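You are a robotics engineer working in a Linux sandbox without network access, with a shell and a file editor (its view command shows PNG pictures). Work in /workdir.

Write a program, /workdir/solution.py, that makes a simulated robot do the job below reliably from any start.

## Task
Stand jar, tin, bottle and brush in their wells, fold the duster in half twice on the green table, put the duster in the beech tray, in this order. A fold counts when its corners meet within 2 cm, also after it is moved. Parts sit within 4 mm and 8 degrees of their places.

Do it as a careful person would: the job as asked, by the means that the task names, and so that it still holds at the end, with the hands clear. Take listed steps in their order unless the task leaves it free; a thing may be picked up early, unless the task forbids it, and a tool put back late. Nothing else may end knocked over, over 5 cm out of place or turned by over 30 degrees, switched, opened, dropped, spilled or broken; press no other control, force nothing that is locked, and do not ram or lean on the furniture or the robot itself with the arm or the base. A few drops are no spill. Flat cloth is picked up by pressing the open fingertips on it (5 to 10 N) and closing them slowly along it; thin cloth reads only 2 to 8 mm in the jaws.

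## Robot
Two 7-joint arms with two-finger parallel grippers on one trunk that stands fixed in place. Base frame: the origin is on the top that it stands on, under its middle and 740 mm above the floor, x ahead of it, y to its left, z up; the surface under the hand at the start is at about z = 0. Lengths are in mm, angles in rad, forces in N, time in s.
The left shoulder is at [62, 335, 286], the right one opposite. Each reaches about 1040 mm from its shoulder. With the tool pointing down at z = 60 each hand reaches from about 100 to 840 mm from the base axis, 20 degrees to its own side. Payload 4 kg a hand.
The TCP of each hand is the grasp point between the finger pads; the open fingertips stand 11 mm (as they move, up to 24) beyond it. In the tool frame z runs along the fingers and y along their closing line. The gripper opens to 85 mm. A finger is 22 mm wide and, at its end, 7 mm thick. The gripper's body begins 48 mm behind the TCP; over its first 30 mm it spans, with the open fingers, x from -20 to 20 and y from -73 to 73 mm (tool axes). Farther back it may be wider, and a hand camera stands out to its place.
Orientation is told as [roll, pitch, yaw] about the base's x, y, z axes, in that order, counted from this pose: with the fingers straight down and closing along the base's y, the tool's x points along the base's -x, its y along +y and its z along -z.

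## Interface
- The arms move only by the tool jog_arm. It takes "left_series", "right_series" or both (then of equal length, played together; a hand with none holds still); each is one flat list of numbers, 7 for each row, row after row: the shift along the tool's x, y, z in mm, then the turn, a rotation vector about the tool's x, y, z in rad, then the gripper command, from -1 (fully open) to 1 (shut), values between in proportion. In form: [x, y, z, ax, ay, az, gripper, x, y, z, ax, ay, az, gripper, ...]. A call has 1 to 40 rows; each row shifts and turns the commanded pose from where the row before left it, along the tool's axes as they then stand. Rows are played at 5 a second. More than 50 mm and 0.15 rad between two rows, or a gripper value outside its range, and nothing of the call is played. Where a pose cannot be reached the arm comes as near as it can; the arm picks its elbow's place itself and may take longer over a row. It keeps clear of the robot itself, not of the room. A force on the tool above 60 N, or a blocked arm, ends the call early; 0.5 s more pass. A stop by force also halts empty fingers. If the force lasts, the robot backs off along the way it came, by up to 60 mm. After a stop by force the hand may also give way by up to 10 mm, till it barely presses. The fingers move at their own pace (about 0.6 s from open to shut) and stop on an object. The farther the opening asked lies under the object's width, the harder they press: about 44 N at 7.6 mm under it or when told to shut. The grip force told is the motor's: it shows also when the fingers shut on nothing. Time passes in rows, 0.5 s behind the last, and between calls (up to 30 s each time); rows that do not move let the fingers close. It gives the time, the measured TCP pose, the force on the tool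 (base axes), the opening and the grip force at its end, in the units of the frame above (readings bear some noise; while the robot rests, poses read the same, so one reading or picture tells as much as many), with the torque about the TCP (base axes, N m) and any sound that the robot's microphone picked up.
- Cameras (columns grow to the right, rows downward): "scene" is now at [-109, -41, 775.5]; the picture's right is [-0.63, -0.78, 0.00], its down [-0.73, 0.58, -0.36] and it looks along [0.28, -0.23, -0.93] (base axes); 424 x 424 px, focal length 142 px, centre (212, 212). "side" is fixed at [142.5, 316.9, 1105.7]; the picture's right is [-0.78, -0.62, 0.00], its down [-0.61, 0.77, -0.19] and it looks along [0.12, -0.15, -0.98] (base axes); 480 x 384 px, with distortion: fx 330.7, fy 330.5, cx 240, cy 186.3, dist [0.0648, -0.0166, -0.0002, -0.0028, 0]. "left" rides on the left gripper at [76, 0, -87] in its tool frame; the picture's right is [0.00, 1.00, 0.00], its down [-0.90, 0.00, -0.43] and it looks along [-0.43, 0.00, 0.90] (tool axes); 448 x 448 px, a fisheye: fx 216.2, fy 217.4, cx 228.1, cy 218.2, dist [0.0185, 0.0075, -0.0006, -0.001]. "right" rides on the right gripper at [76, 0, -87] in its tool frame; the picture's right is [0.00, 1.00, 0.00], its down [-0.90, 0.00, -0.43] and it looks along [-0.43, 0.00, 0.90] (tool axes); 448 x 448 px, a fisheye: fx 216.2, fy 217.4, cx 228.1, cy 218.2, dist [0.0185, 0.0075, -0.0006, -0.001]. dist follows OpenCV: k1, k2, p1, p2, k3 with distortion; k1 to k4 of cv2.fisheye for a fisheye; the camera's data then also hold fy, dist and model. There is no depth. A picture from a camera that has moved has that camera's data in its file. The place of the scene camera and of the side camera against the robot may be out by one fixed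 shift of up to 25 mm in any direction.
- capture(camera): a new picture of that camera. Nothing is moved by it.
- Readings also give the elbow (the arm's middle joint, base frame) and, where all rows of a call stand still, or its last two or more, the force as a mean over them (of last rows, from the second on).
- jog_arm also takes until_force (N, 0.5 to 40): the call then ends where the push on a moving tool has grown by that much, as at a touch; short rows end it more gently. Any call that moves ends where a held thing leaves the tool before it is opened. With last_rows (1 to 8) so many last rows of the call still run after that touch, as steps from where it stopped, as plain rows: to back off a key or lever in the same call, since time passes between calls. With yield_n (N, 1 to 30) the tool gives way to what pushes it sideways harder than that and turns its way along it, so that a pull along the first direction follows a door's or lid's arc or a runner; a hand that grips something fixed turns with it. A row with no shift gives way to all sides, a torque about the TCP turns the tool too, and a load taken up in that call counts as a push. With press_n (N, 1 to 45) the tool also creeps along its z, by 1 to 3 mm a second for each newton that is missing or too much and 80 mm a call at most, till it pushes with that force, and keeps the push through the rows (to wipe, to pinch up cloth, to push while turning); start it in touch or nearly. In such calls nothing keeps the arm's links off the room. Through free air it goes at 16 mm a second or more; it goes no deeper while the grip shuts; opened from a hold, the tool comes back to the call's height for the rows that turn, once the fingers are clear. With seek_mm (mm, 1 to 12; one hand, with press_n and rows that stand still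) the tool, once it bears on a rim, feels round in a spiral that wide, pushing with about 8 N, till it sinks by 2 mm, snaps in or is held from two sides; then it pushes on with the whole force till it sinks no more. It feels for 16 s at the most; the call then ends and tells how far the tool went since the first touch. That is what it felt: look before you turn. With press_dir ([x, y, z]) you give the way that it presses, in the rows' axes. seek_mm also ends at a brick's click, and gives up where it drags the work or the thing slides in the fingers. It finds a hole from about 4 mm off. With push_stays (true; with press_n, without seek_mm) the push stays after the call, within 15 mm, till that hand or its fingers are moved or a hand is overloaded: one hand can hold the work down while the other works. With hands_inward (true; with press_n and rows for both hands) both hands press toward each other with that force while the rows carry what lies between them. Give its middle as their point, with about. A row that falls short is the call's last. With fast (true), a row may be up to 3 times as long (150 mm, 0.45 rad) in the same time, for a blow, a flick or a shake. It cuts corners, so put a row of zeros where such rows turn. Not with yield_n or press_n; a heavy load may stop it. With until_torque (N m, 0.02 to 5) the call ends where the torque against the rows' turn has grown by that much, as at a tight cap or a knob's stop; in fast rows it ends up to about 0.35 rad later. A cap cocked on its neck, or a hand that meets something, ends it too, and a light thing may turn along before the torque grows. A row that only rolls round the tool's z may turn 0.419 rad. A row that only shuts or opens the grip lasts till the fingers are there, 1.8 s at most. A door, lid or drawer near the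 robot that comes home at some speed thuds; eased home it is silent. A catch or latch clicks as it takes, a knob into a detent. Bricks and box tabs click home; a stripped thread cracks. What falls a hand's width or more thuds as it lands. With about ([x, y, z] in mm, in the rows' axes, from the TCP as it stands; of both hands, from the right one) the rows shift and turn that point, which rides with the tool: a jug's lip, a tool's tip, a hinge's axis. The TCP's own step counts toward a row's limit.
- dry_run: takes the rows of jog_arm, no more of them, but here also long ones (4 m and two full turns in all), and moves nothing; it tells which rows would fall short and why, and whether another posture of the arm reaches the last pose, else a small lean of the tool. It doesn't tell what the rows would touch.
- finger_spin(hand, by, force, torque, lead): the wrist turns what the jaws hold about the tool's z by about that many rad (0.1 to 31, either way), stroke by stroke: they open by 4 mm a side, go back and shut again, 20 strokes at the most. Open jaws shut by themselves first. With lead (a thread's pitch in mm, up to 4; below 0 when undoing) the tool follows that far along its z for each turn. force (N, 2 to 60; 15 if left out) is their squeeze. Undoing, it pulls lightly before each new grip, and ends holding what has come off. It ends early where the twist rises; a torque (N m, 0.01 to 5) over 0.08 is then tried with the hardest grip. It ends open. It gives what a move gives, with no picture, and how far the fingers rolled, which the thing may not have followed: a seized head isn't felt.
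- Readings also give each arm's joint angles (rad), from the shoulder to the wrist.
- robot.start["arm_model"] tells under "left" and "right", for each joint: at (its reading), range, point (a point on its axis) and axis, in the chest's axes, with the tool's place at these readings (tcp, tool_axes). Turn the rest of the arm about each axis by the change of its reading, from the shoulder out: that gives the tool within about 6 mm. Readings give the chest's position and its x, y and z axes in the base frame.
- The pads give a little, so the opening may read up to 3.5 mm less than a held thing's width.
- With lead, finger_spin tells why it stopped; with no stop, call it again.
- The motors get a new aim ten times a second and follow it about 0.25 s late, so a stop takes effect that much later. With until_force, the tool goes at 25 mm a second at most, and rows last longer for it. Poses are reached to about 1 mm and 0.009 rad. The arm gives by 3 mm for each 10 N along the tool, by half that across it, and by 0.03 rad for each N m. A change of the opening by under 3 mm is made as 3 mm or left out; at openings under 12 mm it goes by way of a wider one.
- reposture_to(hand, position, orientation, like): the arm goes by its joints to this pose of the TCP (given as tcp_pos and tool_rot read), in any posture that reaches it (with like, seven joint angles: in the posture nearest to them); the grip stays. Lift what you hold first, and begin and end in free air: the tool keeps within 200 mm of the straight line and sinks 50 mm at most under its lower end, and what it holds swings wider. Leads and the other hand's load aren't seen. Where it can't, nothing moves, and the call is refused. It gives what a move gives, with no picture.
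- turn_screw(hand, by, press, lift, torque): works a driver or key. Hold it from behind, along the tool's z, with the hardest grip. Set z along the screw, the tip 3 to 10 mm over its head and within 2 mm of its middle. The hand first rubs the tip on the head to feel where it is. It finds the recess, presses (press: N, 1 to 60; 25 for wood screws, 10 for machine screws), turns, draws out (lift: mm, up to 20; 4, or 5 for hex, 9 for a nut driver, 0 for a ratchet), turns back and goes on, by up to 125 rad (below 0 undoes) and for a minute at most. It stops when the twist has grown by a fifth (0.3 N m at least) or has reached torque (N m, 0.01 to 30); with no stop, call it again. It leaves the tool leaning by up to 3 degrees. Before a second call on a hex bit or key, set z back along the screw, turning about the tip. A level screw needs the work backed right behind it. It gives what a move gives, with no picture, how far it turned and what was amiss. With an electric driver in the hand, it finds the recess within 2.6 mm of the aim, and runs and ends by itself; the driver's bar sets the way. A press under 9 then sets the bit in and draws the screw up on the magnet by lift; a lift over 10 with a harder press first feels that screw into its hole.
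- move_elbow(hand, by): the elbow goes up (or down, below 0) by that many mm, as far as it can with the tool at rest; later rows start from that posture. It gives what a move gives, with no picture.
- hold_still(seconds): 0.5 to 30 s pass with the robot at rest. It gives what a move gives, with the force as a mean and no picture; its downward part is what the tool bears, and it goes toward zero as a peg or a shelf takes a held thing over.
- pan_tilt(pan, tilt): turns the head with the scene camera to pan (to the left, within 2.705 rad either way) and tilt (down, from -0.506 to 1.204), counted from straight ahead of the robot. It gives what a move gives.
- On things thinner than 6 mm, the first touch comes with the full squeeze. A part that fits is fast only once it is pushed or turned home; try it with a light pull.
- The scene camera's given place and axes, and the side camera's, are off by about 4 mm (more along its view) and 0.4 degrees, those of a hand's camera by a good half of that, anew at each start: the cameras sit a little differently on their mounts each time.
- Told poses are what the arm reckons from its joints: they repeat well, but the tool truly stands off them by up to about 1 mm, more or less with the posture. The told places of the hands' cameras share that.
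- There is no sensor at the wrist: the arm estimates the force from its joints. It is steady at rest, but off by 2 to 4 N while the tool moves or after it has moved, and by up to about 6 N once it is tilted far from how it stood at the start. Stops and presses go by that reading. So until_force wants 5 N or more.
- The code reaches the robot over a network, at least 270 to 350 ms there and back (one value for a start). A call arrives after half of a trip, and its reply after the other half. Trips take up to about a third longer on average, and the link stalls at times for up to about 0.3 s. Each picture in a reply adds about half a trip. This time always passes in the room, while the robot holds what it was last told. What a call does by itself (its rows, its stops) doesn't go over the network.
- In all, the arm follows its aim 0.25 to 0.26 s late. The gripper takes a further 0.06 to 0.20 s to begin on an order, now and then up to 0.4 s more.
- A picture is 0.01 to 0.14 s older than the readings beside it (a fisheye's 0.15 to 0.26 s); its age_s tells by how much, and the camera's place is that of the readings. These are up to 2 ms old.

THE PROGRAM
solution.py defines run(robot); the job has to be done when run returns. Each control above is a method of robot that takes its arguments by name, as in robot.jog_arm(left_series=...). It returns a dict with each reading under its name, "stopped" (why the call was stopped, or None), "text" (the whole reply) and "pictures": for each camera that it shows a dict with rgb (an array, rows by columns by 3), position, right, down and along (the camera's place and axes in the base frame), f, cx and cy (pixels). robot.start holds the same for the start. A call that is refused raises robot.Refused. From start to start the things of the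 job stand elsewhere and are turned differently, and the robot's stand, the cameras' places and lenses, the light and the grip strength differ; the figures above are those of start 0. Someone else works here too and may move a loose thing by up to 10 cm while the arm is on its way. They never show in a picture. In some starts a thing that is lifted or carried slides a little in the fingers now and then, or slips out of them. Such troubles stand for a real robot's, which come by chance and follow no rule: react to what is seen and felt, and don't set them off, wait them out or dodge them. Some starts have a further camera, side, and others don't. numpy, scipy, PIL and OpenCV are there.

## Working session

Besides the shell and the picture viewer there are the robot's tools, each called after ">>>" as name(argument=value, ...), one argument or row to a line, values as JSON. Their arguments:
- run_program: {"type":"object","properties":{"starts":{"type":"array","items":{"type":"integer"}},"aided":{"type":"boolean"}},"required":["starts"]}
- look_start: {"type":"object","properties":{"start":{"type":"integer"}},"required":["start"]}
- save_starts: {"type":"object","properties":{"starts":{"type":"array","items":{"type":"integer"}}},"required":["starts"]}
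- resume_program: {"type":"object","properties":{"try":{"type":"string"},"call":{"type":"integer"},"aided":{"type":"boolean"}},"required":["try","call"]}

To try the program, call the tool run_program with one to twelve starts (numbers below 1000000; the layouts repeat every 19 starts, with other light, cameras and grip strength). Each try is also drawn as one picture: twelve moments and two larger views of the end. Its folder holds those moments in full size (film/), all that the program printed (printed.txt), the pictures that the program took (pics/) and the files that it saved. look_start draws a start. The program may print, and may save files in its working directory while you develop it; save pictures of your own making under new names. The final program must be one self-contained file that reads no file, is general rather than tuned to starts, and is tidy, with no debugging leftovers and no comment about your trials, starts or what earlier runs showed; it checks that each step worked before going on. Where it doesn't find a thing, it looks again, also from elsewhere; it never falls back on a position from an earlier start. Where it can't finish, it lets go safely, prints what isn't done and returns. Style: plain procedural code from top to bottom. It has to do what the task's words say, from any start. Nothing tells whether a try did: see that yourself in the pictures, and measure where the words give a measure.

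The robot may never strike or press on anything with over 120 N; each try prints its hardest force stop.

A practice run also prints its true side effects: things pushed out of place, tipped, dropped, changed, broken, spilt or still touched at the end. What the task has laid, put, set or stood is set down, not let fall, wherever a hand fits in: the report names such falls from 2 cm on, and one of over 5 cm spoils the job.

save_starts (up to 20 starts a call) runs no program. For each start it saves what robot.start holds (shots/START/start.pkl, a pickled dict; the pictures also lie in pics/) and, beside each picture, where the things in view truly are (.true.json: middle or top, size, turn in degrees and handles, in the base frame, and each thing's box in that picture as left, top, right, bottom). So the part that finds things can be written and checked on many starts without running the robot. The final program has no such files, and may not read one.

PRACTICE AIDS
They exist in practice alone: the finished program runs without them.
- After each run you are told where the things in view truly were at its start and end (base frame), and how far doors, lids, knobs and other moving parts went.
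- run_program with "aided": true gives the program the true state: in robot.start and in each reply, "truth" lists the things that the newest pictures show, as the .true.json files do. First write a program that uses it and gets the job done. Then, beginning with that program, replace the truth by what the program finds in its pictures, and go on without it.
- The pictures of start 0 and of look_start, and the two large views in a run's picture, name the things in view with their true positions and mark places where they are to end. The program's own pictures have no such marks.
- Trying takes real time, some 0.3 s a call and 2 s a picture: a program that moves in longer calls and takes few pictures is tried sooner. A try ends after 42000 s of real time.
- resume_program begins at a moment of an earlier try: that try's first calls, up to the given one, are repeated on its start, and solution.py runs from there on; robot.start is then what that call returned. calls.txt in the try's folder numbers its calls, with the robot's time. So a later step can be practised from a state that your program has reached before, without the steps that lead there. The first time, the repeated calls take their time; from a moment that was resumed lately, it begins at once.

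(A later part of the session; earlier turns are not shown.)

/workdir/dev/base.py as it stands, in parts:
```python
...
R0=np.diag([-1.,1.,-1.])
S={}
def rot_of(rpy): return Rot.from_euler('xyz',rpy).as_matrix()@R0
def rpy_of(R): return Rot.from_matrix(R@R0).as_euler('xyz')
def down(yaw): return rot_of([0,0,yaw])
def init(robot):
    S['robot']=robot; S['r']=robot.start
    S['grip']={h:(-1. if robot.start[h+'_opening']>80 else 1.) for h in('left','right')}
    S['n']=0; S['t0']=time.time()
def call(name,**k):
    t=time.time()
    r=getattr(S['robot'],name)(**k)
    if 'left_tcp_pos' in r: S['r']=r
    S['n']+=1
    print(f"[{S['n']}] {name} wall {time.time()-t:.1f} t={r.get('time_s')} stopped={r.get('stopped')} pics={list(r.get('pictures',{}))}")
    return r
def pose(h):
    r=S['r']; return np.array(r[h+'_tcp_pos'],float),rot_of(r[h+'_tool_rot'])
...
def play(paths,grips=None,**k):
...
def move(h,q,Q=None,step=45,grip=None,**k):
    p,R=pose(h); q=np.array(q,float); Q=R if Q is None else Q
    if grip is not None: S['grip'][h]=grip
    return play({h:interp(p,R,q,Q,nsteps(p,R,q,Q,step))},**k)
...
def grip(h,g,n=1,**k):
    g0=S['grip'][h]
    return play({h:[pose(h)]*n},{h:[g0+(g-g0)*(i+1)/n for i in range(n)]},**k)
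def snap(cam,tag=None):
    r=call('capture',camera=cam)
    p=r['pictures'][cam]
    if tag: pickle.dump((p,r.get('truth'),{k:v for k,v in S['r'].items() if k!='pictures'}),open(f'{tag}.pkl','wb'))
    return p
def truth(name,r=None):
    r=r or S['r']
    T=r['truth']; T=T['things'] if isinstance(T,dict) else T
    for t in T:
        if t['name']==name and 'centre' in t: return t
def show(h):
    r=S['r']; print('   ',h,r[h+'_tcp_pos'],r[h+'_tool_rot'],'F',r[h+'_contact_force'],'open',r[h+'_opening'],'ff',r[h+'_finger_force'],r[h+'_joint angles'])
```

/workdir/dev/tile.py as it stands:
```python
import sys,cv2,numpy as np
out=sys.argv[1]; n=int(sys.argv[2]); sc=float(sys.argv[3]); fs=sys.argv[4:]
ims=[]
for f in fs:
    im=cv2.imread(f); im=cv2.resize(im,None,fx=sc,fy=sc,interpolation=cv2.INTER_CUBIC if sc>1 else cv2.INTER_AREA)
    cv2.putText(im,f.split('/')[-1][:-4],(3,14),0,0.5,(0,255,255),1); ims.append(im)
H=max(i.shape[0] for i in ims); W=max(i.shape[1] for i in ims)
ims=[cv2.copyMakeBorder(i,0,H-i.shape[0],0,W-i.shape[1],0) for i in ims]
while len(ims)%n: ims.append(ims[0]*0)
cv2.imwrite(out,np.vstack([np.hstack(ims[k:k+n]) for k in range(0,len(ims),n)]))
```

View /workdir/out/t.png

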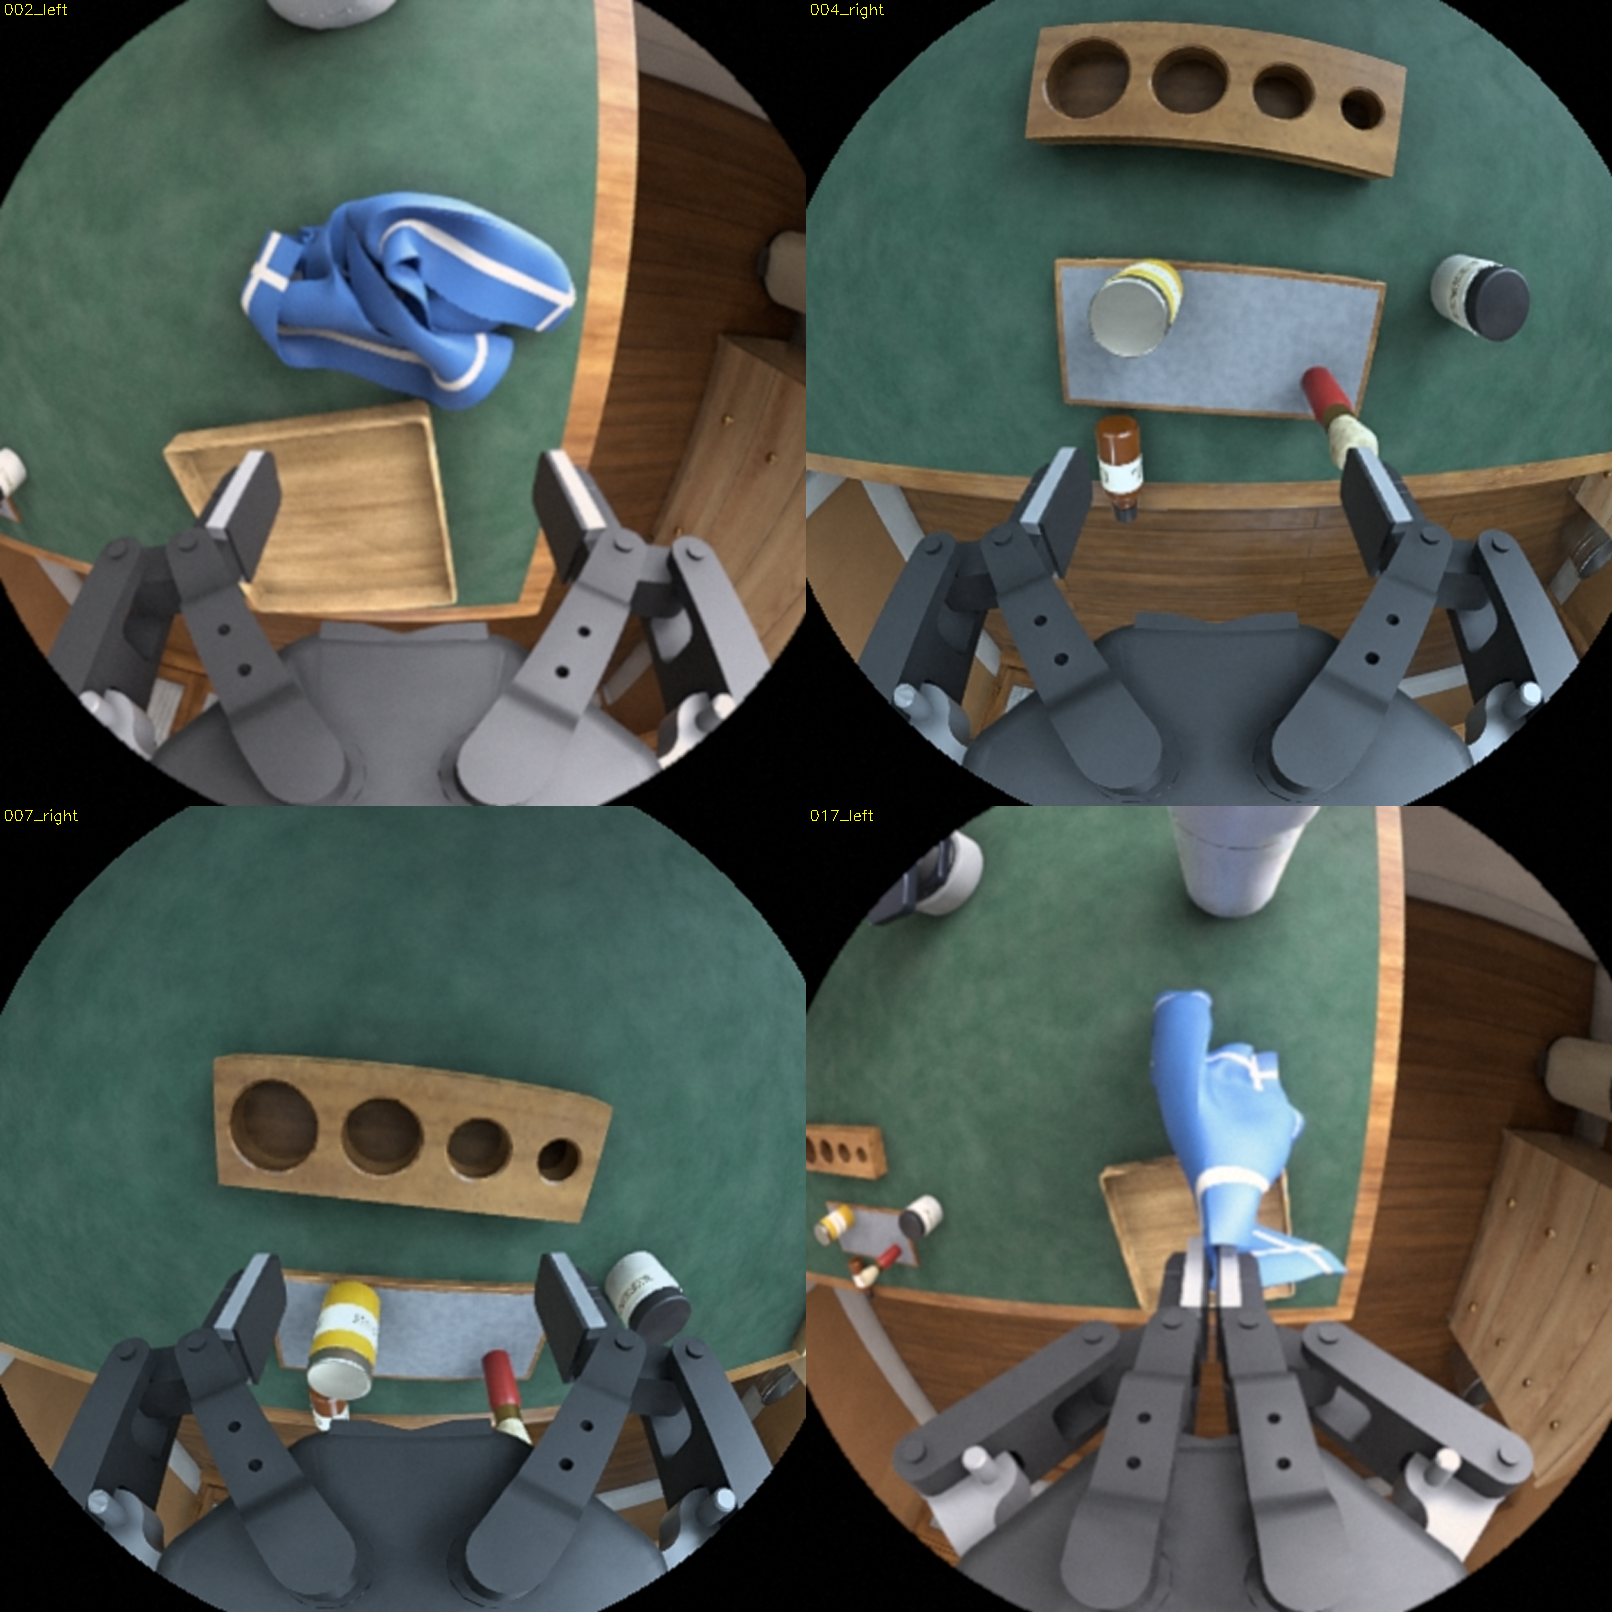

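```bash
cd /workdir; cat > dev/layouts.py <<'E'
import pickle,json,glob,sys,numpy as np,cv2
def load(i):
    T={}
    for f in glob.glob(f'/workdir/shots/{i}/pics/*.true.json'):
        for t in json.load(open(f))['things']:
            T[t['name']+('' if 'centre' in t else '_top')]=t
    return T
def rect(c,s,yaw):
    a=np.radians(yaw); u=np.array([np.cos(a),np.sin(a)]); v=np.array([-u[1],u[0]]); c=np.array(c[:2])
    return np.array([c+u*s[0]/2*i+v*s[1]/2*j for i,j in((1,1),(1,-1),(-1,-1),(-1,1))])
if __name__=='__main__':
    ims=[]
    for i in range(19):
        T=load(i); k=0.28
        tb=T['green table_top']; a=np.radians(tb['yaw']); u=np.array([np.cos(a),np.sin(a)]); v=np.array([u[1],-u[0]]); c=np.array(tb['top'][:2])
        im=np.full((260,440,3),255,np.uint8)
        P=lambda p:np.int32(np.round(np.stack([220-(np.array(p)[...,:2]-c)@u*k,130-(np.array(p)[...,:2]-c)@v*k],-1)))
        cv2.fillPoly(im,[P(rect(tb['top'],tb['size'],tb['yaw']))],(170,220,170))
        for n in('beech tray_top','oak holder','polish board'):
            t=T[n]; cv2.fillPoly(im,[P(rect(t.get('centre',t.get('top')),t['size'],t['yaw']))],(60,120,180))
        for n in('beeswax jar','polish tin','oil bottle','stubby brush'):
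            t=T[n]; cv2.circle(im,tuple(P(t['centre']).tolist()),int(t['size'][0]/2*k),(0,0,0) if t['tilt']==0 else (0,0,255),-1)
        cv2.fillPoly(im,[P(np.array(T['duster']['corners']))],(220,100,0))
        for s,col in(((60,330),(255,0,0)),((60,-330),(0,0,255))):
            for r in(45,245,730): cv2.circle(im,tuple(P(s).tolist()),int(r*k),col,1)
        cv2.circle(im,tuple(P((-100,0)).tolist()),int(50*k),(90,90,90),-1)
        cv2.putText(im,str(i),(2,16),0,0.6,(0,0,0),2)
        ims.append(im)
        print(i,'robot',np.round([(-c)@u,(-c)@v]),*[ (n[:8],np.round([(np.array(T[n].get('centre',T[n].get('top'))[:2])-c)@w for w in(u,v)]).astype(int).tolist()) for n in('beech tray_top','oak holder','polish board','duster')])
    ims.append(ims[0]*0)
    cv2.imwrite('out/lay.png',np.vstack([np.hstack(ims[k:k+4]) for k in range(0,20,4)]))
E
python3 dev/layouts.py
```

```text
0 robot [-160.   35.] ('beech tr', [539, 252]) ('oak hold', [17, 109]) ('polish b', [-80, 281]) ('duster', [472, 17])
1 robot [ 190. -215.] ('beech tr', [490, 248]) ('oak hold', [-82, 111]) ('polish b', [-82, 264]) ('duster', [563, 50])
2 robot [-110. -165.] ('beech tr', [423, 261]) ('oak hold', [-50, 95]) ('polish b', [-80, 280]) ('duster', [489, -14])
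3 robot [-210. -115.] ('beech tr', [509, 260]) ('oak hold', [-38, 108]) ('polish b', [-80, 280]) ('duster', [517, 57])
4 robot [-160.  -65.] ('beech tr', [541, 261]) ('oak hold', [-189, 122]) ('polish b', [-80, 280]) ('duster', [508, 48])
5 robot [-210. -165.] ('beech tr', [504, 225]) ('oak hold', [-113, 107]) ('polish b', [-85, 276]) ('duster', [508, 52])
6 robot [ -10. -215.] ('beech tr', [585, 224]) ('oak hold', [-2, 91]) ('polish b', [-80, 266]) ('duster', [541, -6])
7 robot [-110.  -15.] ('beech tr', [445, 265]) ('oak hold', [18, 94]) ('polish b', [-86, 274]) ('duster', [577, 47])
8 robot [-210. -115.] ('beech tr', [578, 247]) ('oak hold', [-40, 88]) ('polish b', [-80, 280]) ('duster', [515, 21])
9 robot [-310.  -15.] ('beech tr', [477, 238]) ('oak hold', [-124, 146]) ('polish b', [-81, 280]) ('duster', [566, 13])
10 robot [-210. -165.] ('beech tr', [482, 260]) ('oak hold', [-57, 128]) ('polish b', [-71, 279]) ('duster', [460, 25])
11 robot [-260. -115.] ('beech tr', [535, 284]) ('oak hold', [-113, 87]) ('polish b', [-76, 274]) ('duster', [515, 25])
12 robot [-210. -115.] ('beech tr', [537, 271]) ('oak hold', [-78, 118]) ('polish b', [-61, 265]) ('duster', [538, -23])
13 robot [-160.  -65.] ('beech tr', [448, 266]) ('oak hold', [-127, 110]) ('polish b', [-80, 280]) ('duster', [553, 41])
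14 robot [-210.  -15.] ('beech tr', [510, 248]) ('oak hold', [-146, 96]) ('polish b', [-80, 280]) ('duster', [555, -21])
15 robot [-160.   35.] ('beech tr', [503, 273]) ('oak hold', [-23, 88]) ('polish b', [-81, 283]) ('duster', [532, 60])
16 robot [-260.  -15.] ('beech tr', [547, 273]) ('oak hold', [21, 162]) ('polish b', [-82, 277]) ('duster', [585, 1])
17 robot [-260. -165.] ('beech tr', [500, 245]) ('oak hold', [-91, 113]) ('polish b', [-83, 284]) ('duster', [511, -25])
18 robot [-160. -165.] ('beech tr', [531, 243]) ('oak hold', [-90, 111]) ('polish b', [-76, 271]) ('duster', [563, 35])
```

View /workdir/out/lay.png

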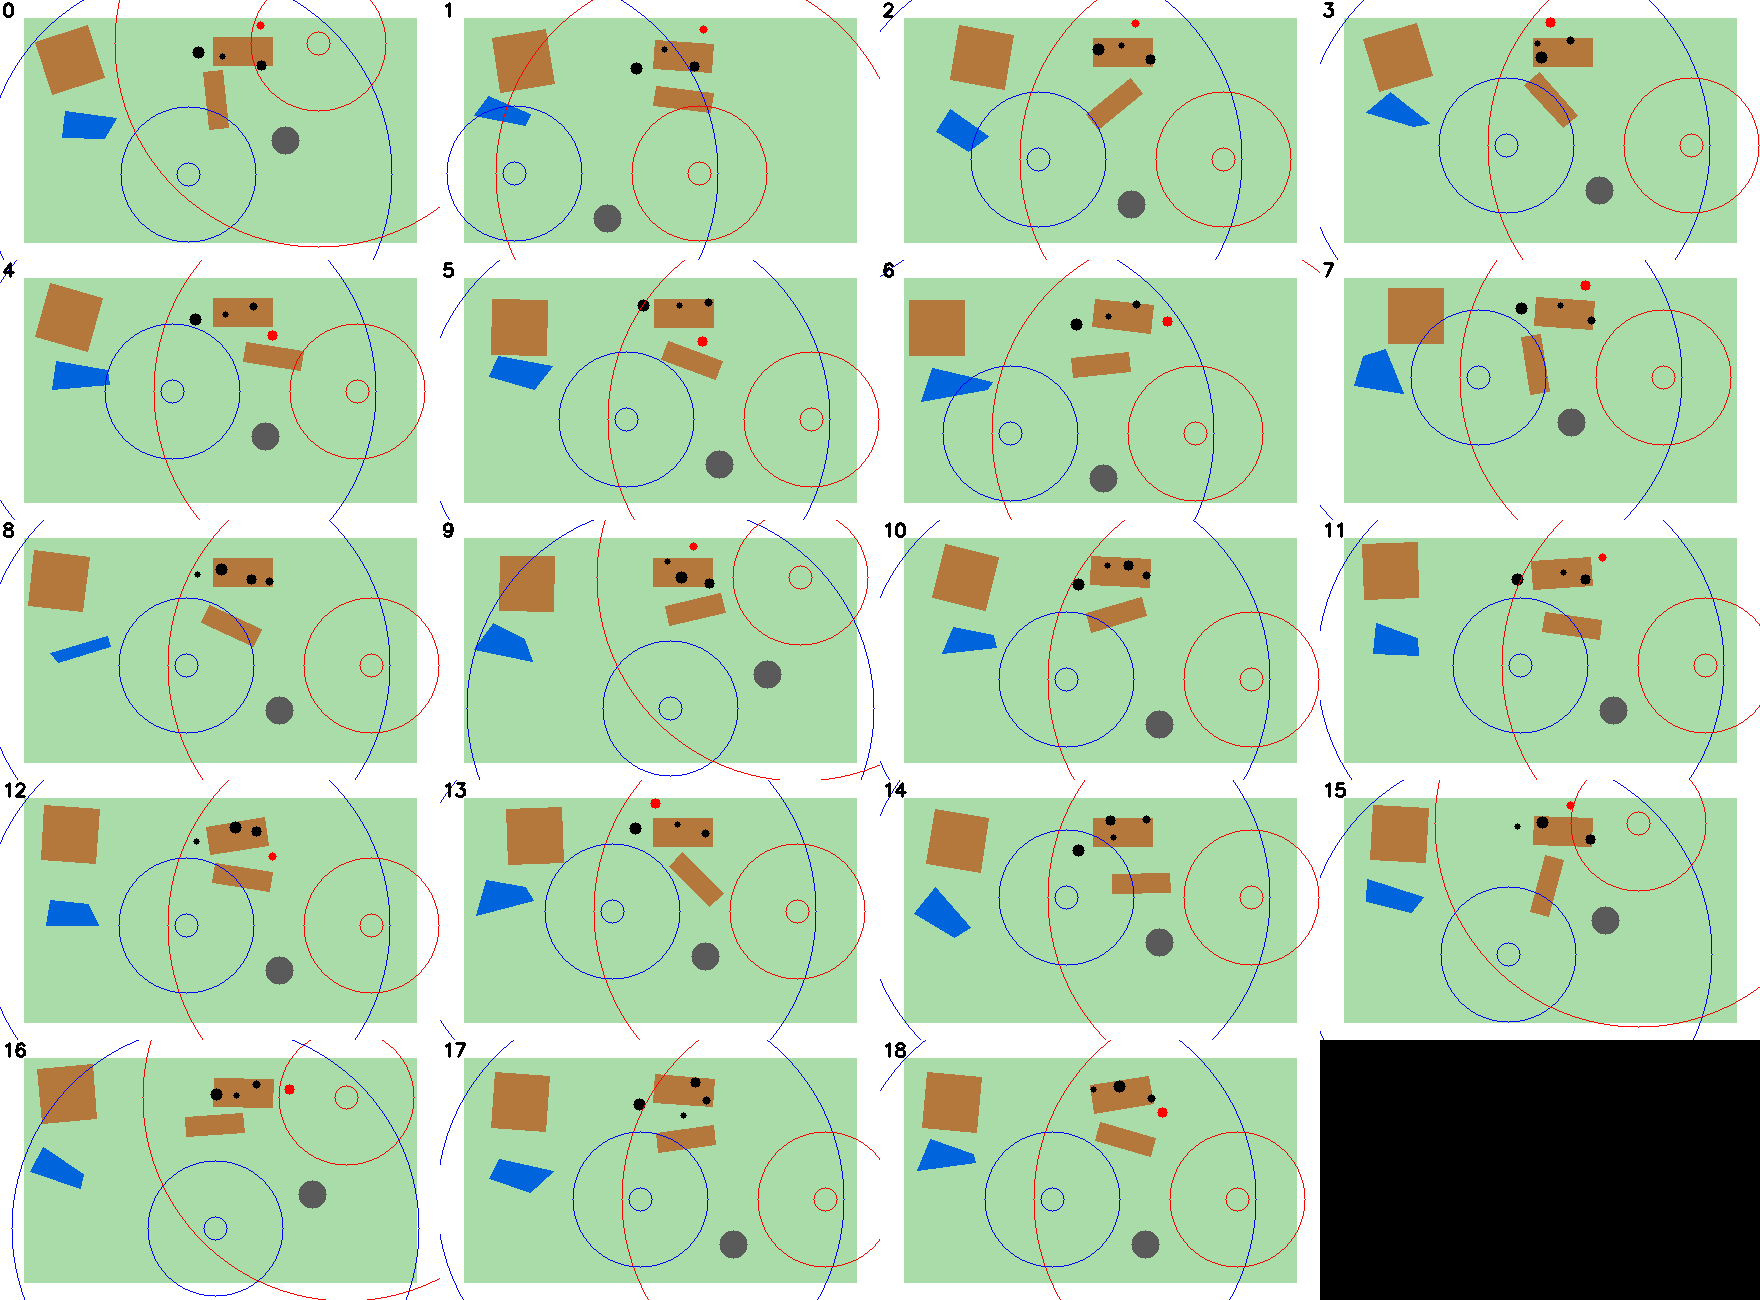

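```bash
cd /workdir; python3 - <<'E'
import pickle,numpy as np
from scipy.spatial.transform import Rotation as Rot
np.set_printoptions(precision=3,suppress=True,linewidth=150)
for i in (0,5):
  s=pickle.load(open(f'shots/{i}/start.pkl','rb'))
  for h in('left','right'):
    m=s['arm_model'][h]
    R=np.eye(3);t=np.zeros(3)
    print(i,h)
    for a,p,ax in zip(m['at'],m['point'],m['axis']):
        p=np.array(p);ax=np.array(ax)
        print('  ',R@p+t,R@ax)
        Q=Rot.from_rotvec(-a*ax).as_matrix()
        t=R@(p-Q@p)+t; R=R@Q
    print('  tcp',R@np.array(m['tcp'])+t); print(R@np.array(m['tool_axes']).T)
E
cat runs/003_start1/printed.txt | grep -n "^    left"
```

```text
0 left
   [  60.   330.  -128.3] [ 0.  0. -1.]
   [ 59.985 335.367   0.   ] [0. 1. 0.]
   [ 59.988 341.795 210.385] [-0. -0.  1.]
   [ 59.971 335.4   420.848] [0. 1. 0.]
   [ 60.085 329.054 629.254] [-0. -0.  1.]
   [ 60.008 328.816 735.145] [0. 1. 0.]
   [ 59.962 328.651 902.645] [-0.  0.  1.]
  tcp [  59.899  328.672 1044.645]
[[-1. -0. -0.]
 [ 0. -1.  0.]
 [-0.  0.  1.]]
0 right
   [  60.  -330.  -128.3] [0. 0. 1.]
   [  59.961 -335.381    0.   ] [0. 1. 0.]
   [  59.965 -341.743  210.399] [ 0. -0. -1.]
   [  59.989 -335.358  420.82 ] [0. 1. 0.]
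   [  59.976 -328.98   629.239] [ 0.  0. -1.]
   [  59.928 -328.821  735.094] [0. 1. 0.]
   [  59.924 -328.667  902.595] [ 0. -0. -1.]
  tcp [  59.903 -328.681 1044.595]
[[-1. -0. -0.]
 [ 0. -1.  0.]
 [-0.  0.  1.]]
5 left
   [  60.   330.  -128.3] [ 0.  0. -1.]
   [ 59.988 335.367   0.   ] [-0.  1.  0.]
   [ 59.961 341.723 210.393] [-0.  0.  1.]
   [ 59.956 335.398 420.819] [-0.  1.  0.]
   [ 59.967 329.022 629.268] [-0. -0.  1.]
   [ 59.956 328.778 735.241] [-0.  1.  0.]
   [ 59.96  328.57  902.641] [-0. -0.  1.]
  tcp [  59.877  328.597 1044.741]
[[-1.  0. -0.]
 [-0. -1. -0.]
 [-0. -0.  1.]]
5 right
   [  60.  -330.  -128.3] [0. 0. 1.]
   [  60.03  -335.391    0.   ] [0. 1. 0.]
   [  59.98  -341.701  210.447] [ 0.  0. -1.]
   [  59.999 -335.334  420.766] [-0.  1.  0.]
   [  59.964 -329.03   629.126] [ 0.  0. -1.]
   [  59.942 -328.787  735.063] [-0.  1. -0.]
   [  59.934 -328.645  902.563] [ 0. -0. -1.]
  tcp [  59.998 -328.659 1044.563]
[[-1.  0. -0.]
 [-0. -1.  0.]
 [-0.  0.  1.]]
38:    left [265.9, 373.5, 77.2] [0.0, 0.0, 0.0] F [1.4, -0.2, 0.1] open 85.2 ff 0.0 [-1.129, 0.895, -1.496, 2.534, 1.192, 0.993, 1.876]
40:    left [265.6, 373.7, 77.1] [0.0, 0.0, 0.0] F [1.5, -0.2, 0.1] open 2.0 ff 32.1 [-1.129, 0.895, -1.496, 2.534, 1.194, 0.993, 1.876]
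42:    left [297.1, 313.8, 330.3] [0.0, 0.004, -0.002] F [1.7, 0.6, -0.4] open 2.0 ff 32.6 [-1.285, 0.632, -2.126, 1.909, 0.522, 1.599, 2.217]
```

```bash
cd /workdir; cat >> dev/base.py <<'E'

# ---- ideal arm model
BASE={'left':np.array([60.,330.,286.]),'right':np.array([60.,-330.,286.])}
L1,L2,L3=420.8,314.3,309.5
def Rz(a): c,s=math.cos(a),math.sin(a); return np.array([[c,-s,0],[s,c,0],[0,0,1.]])
def Ry(a): c,s=math.cos(a),math.sin(a); return np.array([[c,0,s],[0,1.,0],[-s,0,c]])
def wrap(a): return (a+np.pi)%(2*np.pi)-np.pi
def unit(v): v=np.array(v,float); return v/np.linalg.norm(v)
def ik(h,p,R):
    w=p-L3*R[:,2]-BASE[h]; d=np.linalg.norm(w); b=math.atan2(w[1],w[0])
    d=min(max(d,150),L1+L2-.1)
    q4=math.acos((d*d-L1*L1-L2*L2)/(2*L1*L2))
    q2=math.atan2(math.hypot(w[0],w[1]),w[2])-math.acos((L1*L1+d*d-L2*L2)/(2*L1*d))
    M=(Rz(b)@Ry(q2+q4)).T@R@Rz(np.pi)
    q6=math.acos(np.clip(M[2,2],-1,1)); a5=math.atan2(M[1,2],M[0,2]); a7=math.atan2(M[2,1],-M[2,0])
    if abs(a5)>np.pi/2: a5,q6,a7=wrap(a5+np.pi),-q6,wrap(a7+np.pi)
    s=1 if h=='left' else -1
    return np.array([-s*b,q2,0,q4,s*a5,q6,s*a7]),np.linalg.norm(w)
def polar(h,p,R):
    v=p[:2]-BASE[h][:2]; b=math.atan2(v[1],v[0])
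    M=Rz(-b)@R; z=M[:,2]
    ax=np.cross([0,0,-1.],z); n=np.linalg.norm(ax); lean=ax/n*math.atan2(n,-z[2]) if n>1e-9 else np.zeros(3)
    N=Rot.from_rotvec(-lean).as_matrix()@M
    return np.array([b,np.linalg.norm(v),p[2],lean[0],lean[1],math.atan2(N[1,0],N[0,0])])
def unpolar(h,c):
    p=np.array([BASE[h][0]+c[1]*math.cos(c[0]),BASE[h][1]+c[1]*math.sin(c[0]),c[2]])
    return p,Rz(c[0])@Rot.from_rotvec([c[3],c[4],0]).as_matrix()@Rz(c[5]+np.pi)@R0
def arc(h,A,B,n=None,step=45):
    a,b=polar(h,*A),polar(h,*B)
    if n is None:
        P=[unpolar(h,a+(b-a)*k/20) for k in range(21)]
        n=max(1,math.ceil(20*max(max(np.linalg.norm(u[0]-v[0])/step,Rot.from_matrix(u[1]@v[1].T).magnitude()/0.14) for u,v in zip(P,P[1:]))))
    return [unpolar(h,a+(b-a)*k/n) for k in range(1,n+1)]
def travel(h,p,R,step=45,grip=None,**k):
    if grip is not None: S['grip'][h]=grip
    r=play({h:arc(h,pose(h),(np.array(p,float),R),step=step)},**k)
    e=np.linalg.norm(pose(h)[0]-p)
    if e>3: print('   SHORT',h,e); show(h)
    return r
def hand(h,p,close,lean=None,flip=False):
    """tool closing along horizontal angle `close`, leaning about the closing axis to keep the wrist in reach"""
    p=np.array(p,float); best=None
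    for c in(close,close+np.pi):
        for t in ([lean] if lean is not None else np.arange(-0.8,0.81,0.05)):
            R=Rz(c-np.pi/2)@Ry(t if c==close else -t)@R0
            q,d=ik(h,p,R)
            cost=abs(t)+max(0,290-d)*.05+max(0,d-690)*.05+max(0,abs(polar(h,p,R)[5])-2.4)*5+.05*abs(polar(h,p,R)[5])
            if best is None or cost<best[0]: best=(cost,R)
    return best[1]
def settle(h,p,R):
    q,_=ik(h,np.array(p,float),R)
    return call('reposture_to',hand=h,position=[float(v) for v in p],orientation=[float(v) for v in rpy_of(R)],like=[float(v) for v in q])
def gcmd(w): return float(np.clip(1-2*w/85,-1,1))
def tip(w): return 24.-13*(w/85.)**2.3
def looking(pos,target,up=(0,0,1)):
    """tool pose whose camera stands at pos and looks at target; picture's up is `up`"""
    a=unit(np.array(target,float)-pos); r=unit(np.cross(a,up)); d=np.cross(a,r)
    C=np.array([[0,1,0],[-.9024,0,-.4308],[-.4308,0,.9024]]).T
    R=np.stack([r,d,a],1)@C.T
    R=Rot.from_matrix(R).as_matrix()
    return np.array(pos,float)-R@[76,0,-87],R
def overhead(h,c,z=330):
    best=None
    for sp in np.arange(-2.4,2.41,0.4):
      for t in np.arange(-0.5,0.51,0.1):
        v=np.array(c[:2])-BASE[h][:2]; b=math.atan2(v[1],v[0])
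        R=Rz(b)@Ry(t)@Rz(sp+np.pi)@R0
        cam=R@[76,0,-87]; p=np.array([c[0]-cam[0],c[1]-cam[1],z])
        q,d=ik(h,p,R)
        cost=abs(t)+max(0,300-d)*.05+max(0,d-700)*.05+.03*abs(polar(h,p,R)[5]-polar(h,*pose(h))[5])+max(0,abs(polar(h,p,R)[5])-2.5)*5
        if best is None or cost<best[0]: best=(cost,p,R)
    return best[1:]
def corners(): return np.array(truth('duster')['own_corners'])
def cloth():
    d=truth('duster'); print('   cloth',d['own_corners'],d['lies_open'],d['top_z'])
def pinch(h,xy,close,w=50,depth=2.,z=0.,lean=None):
    R=hand(h,[xy[0],xy[1],20],close,lean); zt=R[:,2]; P=np.array([xy[0],xy[1],z+11*abs(R[2,0])])
    travel(h,P-zt*tip(w)+[0,0,70],R,grip=gcmd(w))
    move(h,P-zt*tip(w)+[0,0,8],R,step=30)
    move(h,P-zt*tip(w)+[0,0,-depth],R,step=5); show(h)
    W=np.linspace(w,0,7)[1:]
    play({h:[(P-zt*tip(v)+[0,0,-depth],R) for v in W]},{h:[gcmd(v) for v in W]}); show(h)
    return R
E
cat > dev/e2.py <<'E'
def run(robot):
    init(robot)
    h='left'
    cloth(); c=truth('duster')['centre']
    r=settle(h,*overhead(h,c,250)); print(r['text']); snap(h,'a0')
    p,_=pose('right'); r=settle('right',[300,-60,330],down(np.pi)); show('right')
    C=corners(); k=2; d=unit((np.array(c)-C[k])[:2]); a=math.atan2(d[1],d[0])
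    R=pinch(h,C[k][:2]+d*22,a,w=50)
    snap(h,'a1')
    p,_=pose(h); move(h,p+[0,0,120],step=30); cloth()
    travel(h,[540,440,470],hand(h,[540,440,470],a),step=35); show(h); cloth()
    call('hold_still',seconds=1); cloth(); snap(h,'a2')
    P,R=looking(np.array([400,130,330.]),[540,440,250]); print(ik('right',P,R))
    settle('right',P,R); show('right'); snap('right','a3'); cloth()
    for j in range(2):
        p,R=pose(h); move(h,p,Rz(-1.0*np.sign(polar(h,p,R)[5]) if j==0 else s)@R); 
        if j==0: s=-1.0*np.sign(polar(h,p,R)[5])
        snap('right',f'a4{j}'); cloth()
E
cat dev/base.py dev/e2.py > solution.py; python3 - <<'E'
import sys; sys.path.insert(0,'/workdir/dev')
from base import *
import pickle
s=pickle.load(open('/workdir/shots/0/start.pkl','rb'))
for h in('left','right'):
    p=np.array(s[h+'_tcp_pos']);R=rot_of(s[h+'_tool_rot'])
    print(ik(h,p,R),s[h+'_joint angles'],polar(h,p,R)); print(np.abs(unpolar(h,polar(h,p,R))[1]-R).max())
P,R=looking(np.array([400,130,330.]),[540,440,250]); print(P,R,ik('right',P,R))
E
```

```text
(array([-0.2136431 ,  0.33888802,  0.        ,  1.64845381,  0.        ,
        1.15425082, -2.92794956]), np.float64(505.3080347669133)) [0.466, 0.457, 1.004, 1.674, -0.405, 1.237, -2.515] [2.13643097e-01 4.27315013e+02 2.46200000e+02 0.00000000e+00
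 0.00000000e+00 2.92794956e+00]
3.745804940304802e-16
(array([ 0.84525502,  0.39813946,  0.        ,  1.29285278, -0.        ,
        1.45060042,  2.29833764]), np.float64(590.2833048630124)) [0.845, 0.398, 0.005, 1.293, -0.002, 1.45, 2.302] [  0.84525502 475.1782192  326.7          0.           0.
   2.29833764]
6.895525817007808e-17
[441.6436076  222.21084539 274.25083016] [[-8.75717799e-02  9.11370600e-01  4.02162670e-01]
 [-1.93908941e-01 -4.11586722e-01  8.90503056e-01]
 [ 9.77103119e-01 -1.11022302e-16  2.12766290e-01]] (array([ 0.82177555,  0.9772047 ,  0.        ,  2.07240768,  0.31979807,
       -1.69795129, -0.02955649]), np.float64(385.57496753672507))
```

>>> run_program(
  starts=[9],
  aided=true,
)

```text
start 9: the program crashed; ended at 35 s after 13 calls; force stops 0; side effects: flannel is still touched; picture: runs/004_start9/film.png
truly, at the start (base frame, mm): oak holder middle [246.0, 18.0, 14.0], turned 58.0 degrees; beeswax jar middle [361.0, -27.0, 35.0], turned 114.0 degrees; polish tin middle [276.0, -83.0, 43.0], turned -30.0 degrees; oil bottle middle [410.0, -137.0, 15.0], turned -135.0 degrees; stubby brush middle [435.0, -33.0, 53.0], turned -133.0 degrees; duster middle [639.0, 600.0, 24.0], its own corners [[613.0, 649.0, 6.0], [717.0, 640.0, 4.0], [720.0, 562.0, 1.0], [525.0, 562.0, 11.0]], 20% lying open; green table top [230.0, 209.0, 0.0], turned 45.0 degrees; beech tray top [736.0, 378.0, 4.0], turned 44.0 degrees; polish board middle [371.0, -46.0, 4.0], turned 45.0 degrees; beech tray middle [736.0, 378.0, 13.0], turned 44.0 degrees
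truly, at the end (base frame, mm): oak holder middle [246.0, 18.0, 14.0], turned 58.0 degrees; beeswax jar middle [361.0, -27.0, 35.0], turned 114.0 degrees; polish tin middle [276.0, -83.0, 43.0], turned -30.0 degrees; oil bottle middle [410.0, -137.0, 15.0], turned -135.0 degrees; stubby brush middle [435.0, -33.0, 53.0], turned -133.0 degrees; duster middle [538.0, 435.0, 272.0], its own corners [[491.0, 401.0, 86.0], [544.0, 494.0, 138.0], [597.0, 420.0, 424.0], [549.0, 444.0, 271.0]], 12% lying open; green table top [230.0, 209.0, 0.0], turned 45.0 degrees; beech tray top [736.0, 378.0, 4.0], turned 44.0 degrees; polish board middle [371.0, -46.0, 4.0], turned 45.0 degrees
0.321, 1.201]
[2] capture wall 0.9 t=None stopped=None pics=['left']
[3] reposture_to wall 6.3 t=14.9 stopped=None pics=[]
    right [299.8, -60.2, 330.0] [0.0, 0.002, -3.142] F [1.3, 1.4, -1.1] open 85.2 ff 0.0 [0.892, 0.124, 0.058, 1.651, -0.005, 1.365, -0.833]
[4] jog_arm wall 1.4 t=16.9 stopped=None pics=[]
[5] jog_arm wall 2.7 t=18.3 stopped=None pics=[]
[6] jog_arm wall 5.0 t=19.7 stopped=None pics=[]
    left [701.1, 571.2, 24.6] [-0.002, 0.002, -2.012] F [0.1, -2.5, 7.0] open 50.8 ff 1.4 [-0.379, 1.19, -0.058, 0.735, 0.059, 1.218, -0.791]
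[7] jog_arm wall 32.5 t=27.1 stopped=None pics=[]
    left [700.7, 574.5, 27.7] [0.004, 0.005, -2.009] F [-1.2, -0.1, 14.5] open 6.8 ff 5.4 [-0.384, 1.183, -0.058, 0.742, 0.058, 1.213, -0.791]
[8] capture wall 1.8 t=None stopped=None pics=['left']
[9] jog_arm wall 6.7 t=29.2 stopped=None pics=[]
   cloth [[612.0, 644.0, 8.0], [722.0, 650.0, 9.0], [754.0, 578.0, 62.0], [592.0, 517.0, 1.0]] 0.21 122.0
[10] jog_arm wall 9.7 t=32.4 stopped=None pics=[]
    left [540.8, 439.1, 469.2] [-0.005, 0.054, -2.009] F [2.1, -0.7, -2.6] open 1.6 ff 31.3 [-0.223, 0.478, -0.061, 0.705, 0.08, 1.93, -0.935]
   cloth [[470.0, 362.0, 92.0], [541.0, 481.0, 137.0], [587.0, 410.0, 426.0], [536.0, 445.0, 270.0]] 0.14 457.0
[11] hold_still wall 5.4 t=34.2 stopped=None pics=[]
   cloth [[499.0, 380.0, 87.0], [533.0, 492.0, 139.0], [603.0, 427.0, 423.0], [546.0, 446.0, 271.0]] 0.13 458.0
[12] capture wall 1.6 t=None stopped=None pics=['left']
(array([ 0.82177555,  0.9772047 ,  0.        ,  2.07240768,  0.31979807,
       -1.69795129, -0.02955649]), np.float64(385.57496753672507))
Traceback (most recent call last):
  File "solution.py", line 163, in run
    settle('right',P,R); show('right'); snap('right','a3'); cloth()
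    ~~~~~~^^^^^^^^^^^^^
  File "solution.py", line 118, in settle
    return call('reposture_to',hand=h,position=[float(v) for v in p],orientation=[float(v) for v in rpy_of(R)],like=[float(v) for v in q])
  File "solution.py", line 16, in call
    r=getattr(S['robot'],name)(**k)
Refused: it found no way there; nothing moved
```

```bash
cd /workdir; head -22 runs/004_start9/printed.txt | cut -c1-200; p=runs/004_start9/pics; ls $p; python3 dev/tile.py out/t.png 3 1.4 $(ls $p/*left.png | tail -n 3)
```

```text
   cloth [[613.0, 649.0, 6.0], [717.0, 640.0, 4.0], [720.0, 562.0, 1.0], [525.0, 562.0, 11.0]] 0.2 66.0
[1] reposture_to wall 2.9 t=4.2 stopped=None pics=[]
time_s: 4.2
left_tcp_pos: [643.7, 524.9, 249.7]
left_tool_rot: [0.0, 0.0, -1.501]
left_contact_force: [-0.6, -1.0, -1.1]
left_wrist_torque: [0.25, -0.18, -0.04]
left_opening: 85.2
left_finger_force: 0.0
left_joint angles: [-0.321, 0.799, 0.007, 0.836, -0.005, 1.508, -1.314]
left_elbow: [344.0, 430.0, 578.8]
right_tcp_pos: [375.1, -28.5, 266.2]
right_tool_rot: [0.0, 0.0, 0.0]
right_contact_force: [-0.1, 0.0, 0.1]
right_wrist_torque: [0.01, -0.03, -0.01]
right_opening: 85.2
right_finger_force: 0.1
right_joint angles: [0.747, 0.34, -0.017, 1.576, 0.005, 1.225, 2.375]
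right_elbow: [166.9, -238.9, 681.8]
chest position: [0.1, -0.1, 285.9]
chest axes: [[1.0, 0.0, 0.0], [0.0, 1.0, 0.0], [0.0, 0.0, 1.0]]
head pan, tilt: [-0.321, 1.201]
000_left.json
000_left.png
000_right.json
000_right.png
000_scene.json
000_scene.png
000_side.json
000_side.png
002_left.json
002_left.png
010_left.json
010_left.png
015_left.json
015_left.png
```

View /workdir/out/t.png

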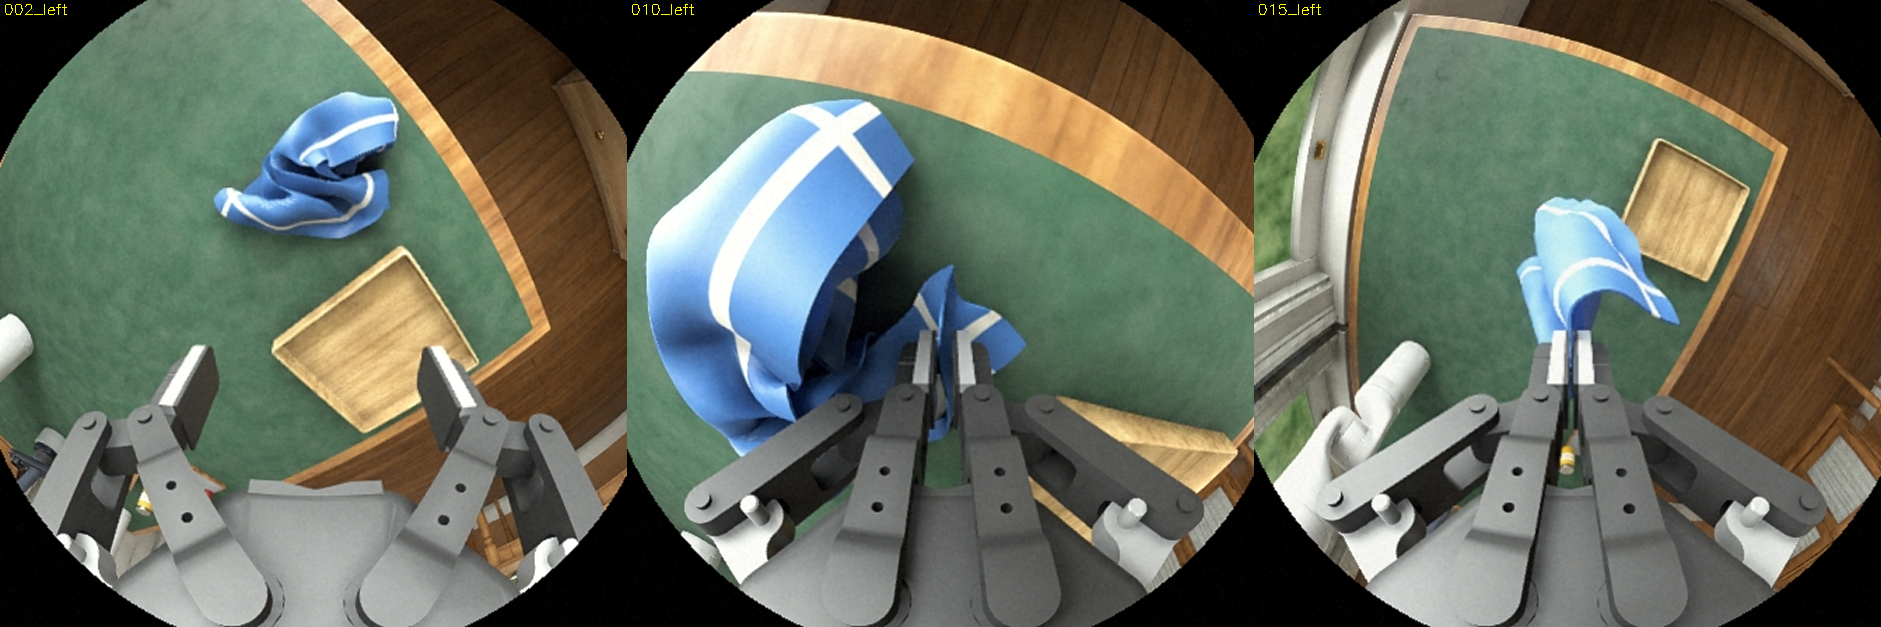

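```bash
cd /workdir; cat > dev/e3.py <<'E'
def run(robot):
    init(robot)
    h='left'
    S['r']=call('hold_still',seconds=0.5); S['grip']={'left':1.,'right':-1.}
    P,R=looking(np.array([380,170,400.]),[540,440,290]); print(P,ik('right',P,R),polar('right',P,R))
    travel('right',P,R); show('right'); snap('right','a3'); cloth()
    for j in range(2):
        p,R=pose(h); move(h,p,Rz(1.2)@R)
        snap('right',f'a4{j}'); cloth()
    # shake
    p,R=pose(h)
    play({h:[(p+[0,0,z],R) for z in(-70,0,-70,0,0)]},fast=True); cloth()
    snap('right','a5')
    travel('right',[300,-60,330],down(np.pi))
    # lay down by dragging
    p,R=pose(h); 
    u=unit([1,1,0]); v=unit([1,-1,0]); 
    s=np.array([330,720,0.]); e=np.array([600,420,0.])
    travel(h,s+[0,0,400],R); show(h); cloth()
    move(h,s+(e-s)*.5+[0,0,180],step=25); cloth()
    move(h,e+[0,0,40],step=25); cloth()
    grip(h,gcmd(40)); move(h,e+[0,0,120]); cloth()
    travel(h,*overhead(h,truth('duster')['centre'],280)); snap(h,'a6'); cloth()
E
cat dev/base.py dev/e3.py > solution.py; sed -i "s/robot.start\[h+'_opening'\]>80/robot.start.get(h+'_opening',85)>80/" dev/base.py solution.py; cat runs/004_start9/calls.txt
```

```text
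1 4.2 s reposture_to
2 4.5 s capture
3 14.9 s reposture_to
4 16.9 s jog_arm
5 18.3 s jog_arm
6 19.7 s jog_arm
7 27.1 s jog_arm
8 27.4 s capture
9 29.2 s jog_arm
10 32.4 s jog_arm
11 34.2 s hold_still
12 34.5 s capture
```

>>> resume_program(
  try="runs/004_start9",
  call=11,
  aided=true,
)

```text
start 9: the program ran to its end; ended at 67 s after 17 calls; force stops 0; side effects: none; picture: runs/005_start9/film.png
truly, at the start (base frame, mm): oak holder middle [246.0, 18.0, 14.0], turned 58.0 degrees; beeswax jar middle [361.0, -27.0, 35.0], turned 114.0 degrees; polish tin middle [276.0, -83.0, 43.0], turned -30.0 degrees; oil bottle middle [410.0, -137.0, 15.0], turned -135.0 degrees; stubby brush middle [435.0, -33.0, 53.0], turned -133.0 degrees; duster middle [639.0, 600.0, 24.0], its own corners [[613.0, 649.0, 6.0], [717.0, 640.0, 4.0], [720.0, 562.0, 1.0], [525.0, 562.0, 11.0]], 20% lying open; green table top [230.0, 209.0, 0.0], turned 45.0 degrees; beech tray top [736.0, 378.0, 4.0], turned 44.0 degrees; polish board middle [371.0, -46.0, 4.0], turned 45.0 degrees; beech tray middle [736.0, 378.0, 13.0], turned 44.0 degrees
truly, at the end (base frame, mm): oak holder middle [246.0, 18.0, 14.0], turned 58.0 degrees; beeswax jar middle [361.0, -27.0, 35.0], turned 114.0 degrees; polish tin middle [276.0, -83.0, 43.0], turned -30.0 degrees; oil bottle middle [410.0, -137.0, 15.0], turned -135.0 degrees; stubby brush middle [435.0, -33.0, 53.0], turned -133.0 degrees; duster middle [509.0, 524.0, 9.0], its own corners [[407.0, 650.0, 1.0], [358.0, 590.0, 3.0], [538.0, 340.0, 1.0], [521.0, 539.0, 16.0]], 47% lying open; green table top [230.0, 209.0, 0.0], turned 45.0 degrees; beech tray top [736.0, 378.0, 4.0], turned 44.0 degrees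; polish board middle [371.0, -46.0, 4.0], turned 45.0 degrees; beech tray middle [736.0, 378.0, 13.0], turned 44.0 degrees
[1] hold_still wall 3.6 t=35.5 stopped=None pics=[]
[428.28046978 251.47329275 333.84791155] (array([ 0.98227144,  0.7333186 ,  0.        ,  2.08720137,  0.05448031,
       -1.35847305, -0.01728676]), np.float64(381.118110299922)) [ 1.00620969e+00  6.88288962e+02  3.33847912e+02  4.97466473e-02
 -1.67834822e+00  2.96315664e-02]
[2] jog_arm wall 10.5 t=39.5 stopped=None pics=[]
    right [428.8, 251.1, 334.1] [-3.119, 1.464, 1.059] F [-0.8, 0.2, -1.0] open 85.2 ff 0.1 [0.703, 0.78, -0.386, 2.077, 0.08, -1.337, 0.241]
[3] capture wall 1.8 t=None stopped=None pics=['right']
   cloth [[488.0, 391.0, 87.0], [541.0, 494.0, 139.0], [595.0, 419.0, 424.0], [548.0, 444.0, 271.0]] 0.13 458.0
[4] jog_arm wall 9.5 t=42.7 stopped=None pics=[]
[5] capture wall 1.6 t=None stopped=None pics=['right']
   cloth [[566.0, 376.0, 86.0], [491.0, 449.0, 137.0], [570.0, 498.0, 420.0], [540.0, 449.0, 270.0]] 0.13 458.0
[6] jog_arm wall 6.9 t=44.8 stopped=None pics=[]
[7] capture wall 2.0 t=None stopped=None pics=['right']
   cloth [[604.0, 400.0, 88.0], [500.0, 418.0, 138.0], [529.0, 508.0, 419.0], [537.0, 448.0, 271.0]] 0.13 458.0
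[8] jog_arm wall 11.1 t=47.9 stopped=None pics=[]
   cloth [[590.0, 383.0, 89.0], [495.0, 427.0, 137.0], [542.0, 503.0, 419.0], [539.0, 452.0, 271.0]] 0.13 459.0
[9] capture wall 1.8 t=None stopped=None pics=['right']
[10] jog_arm wall 16.9 t=53.2 stopped=None pics=[]
[11] jog_arm wall 8.7 t=55.8 stopped=None pics=[]
    left [328.0, 719.2, 400.6] [0.003, 0.037, -0.342] F [1.1, -1.5, -2.6] open 1.6 ff 31.1 [-0.824, 0.394, 0.211, 1.066, -0.045, 1.693, -1.785]
   cloth [[349.0, 697.0, 15.0], [269.0, 713.0, 69.0], [303.0, 789.0, 347.0], [321.0, 741.0, 202.0]] 0.12 388.0
[12] jog_arm wall 10.0 t=59.0 stopped=None pics=[]
   cloth [[358.0, 680.0, 1.0], [329.0, 640.0, 24.0], [457.0, 628.0, 114.0], [463.0, 627.0, 25.0]] 0.21 167.0
[13] jog_arm wall 10.8 t=61.9 stopped=None pics=[]
   cloth [[407.0, 650.0, 1.0], [358.0, 590.0, 4.0], [521.0, 383.0, 47.0], [521.0, 539.0, 15.0]] 0.44 47.0
[14] jog_arm wall 4.1 t=63.3 stopped=None pics=[]
[15] jog_arm wall 2.4 t=64.6 stopped=None pics=[]
   cloth [[407.0, 650.0, 1.0], [358.0, 590.0, 3.0], [538.0, 340.0, 1.0], [521.0, 539.0, 16.0]] 0.47 36.0
[16] jog_arm wall 1.2 t=66.2 stopped=None pics=[]
[17] capture wall 0.8 t=None stopped=None pics=['left']
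   cloth [[407.0, 650.0, 1.0], [358.0, 590.0, 3.0], [538.0, 340.0, 1.0], [521.0, 539.0, 16.0]] 0.47 36.0
```

```bash
cd /workdir; p=runs/005_start9/pics; ls $p; python3 dev/tile.py out/t.png 3 1.4 $(ls $p/*.png | grep -v 000_| tail -n 5)
```

```text
019_right.json
019_right.png
021_right.json
021_right.png
024_right.json
024_right.png
026_right.json
026_right.png
037_left.json
037_left.png
```

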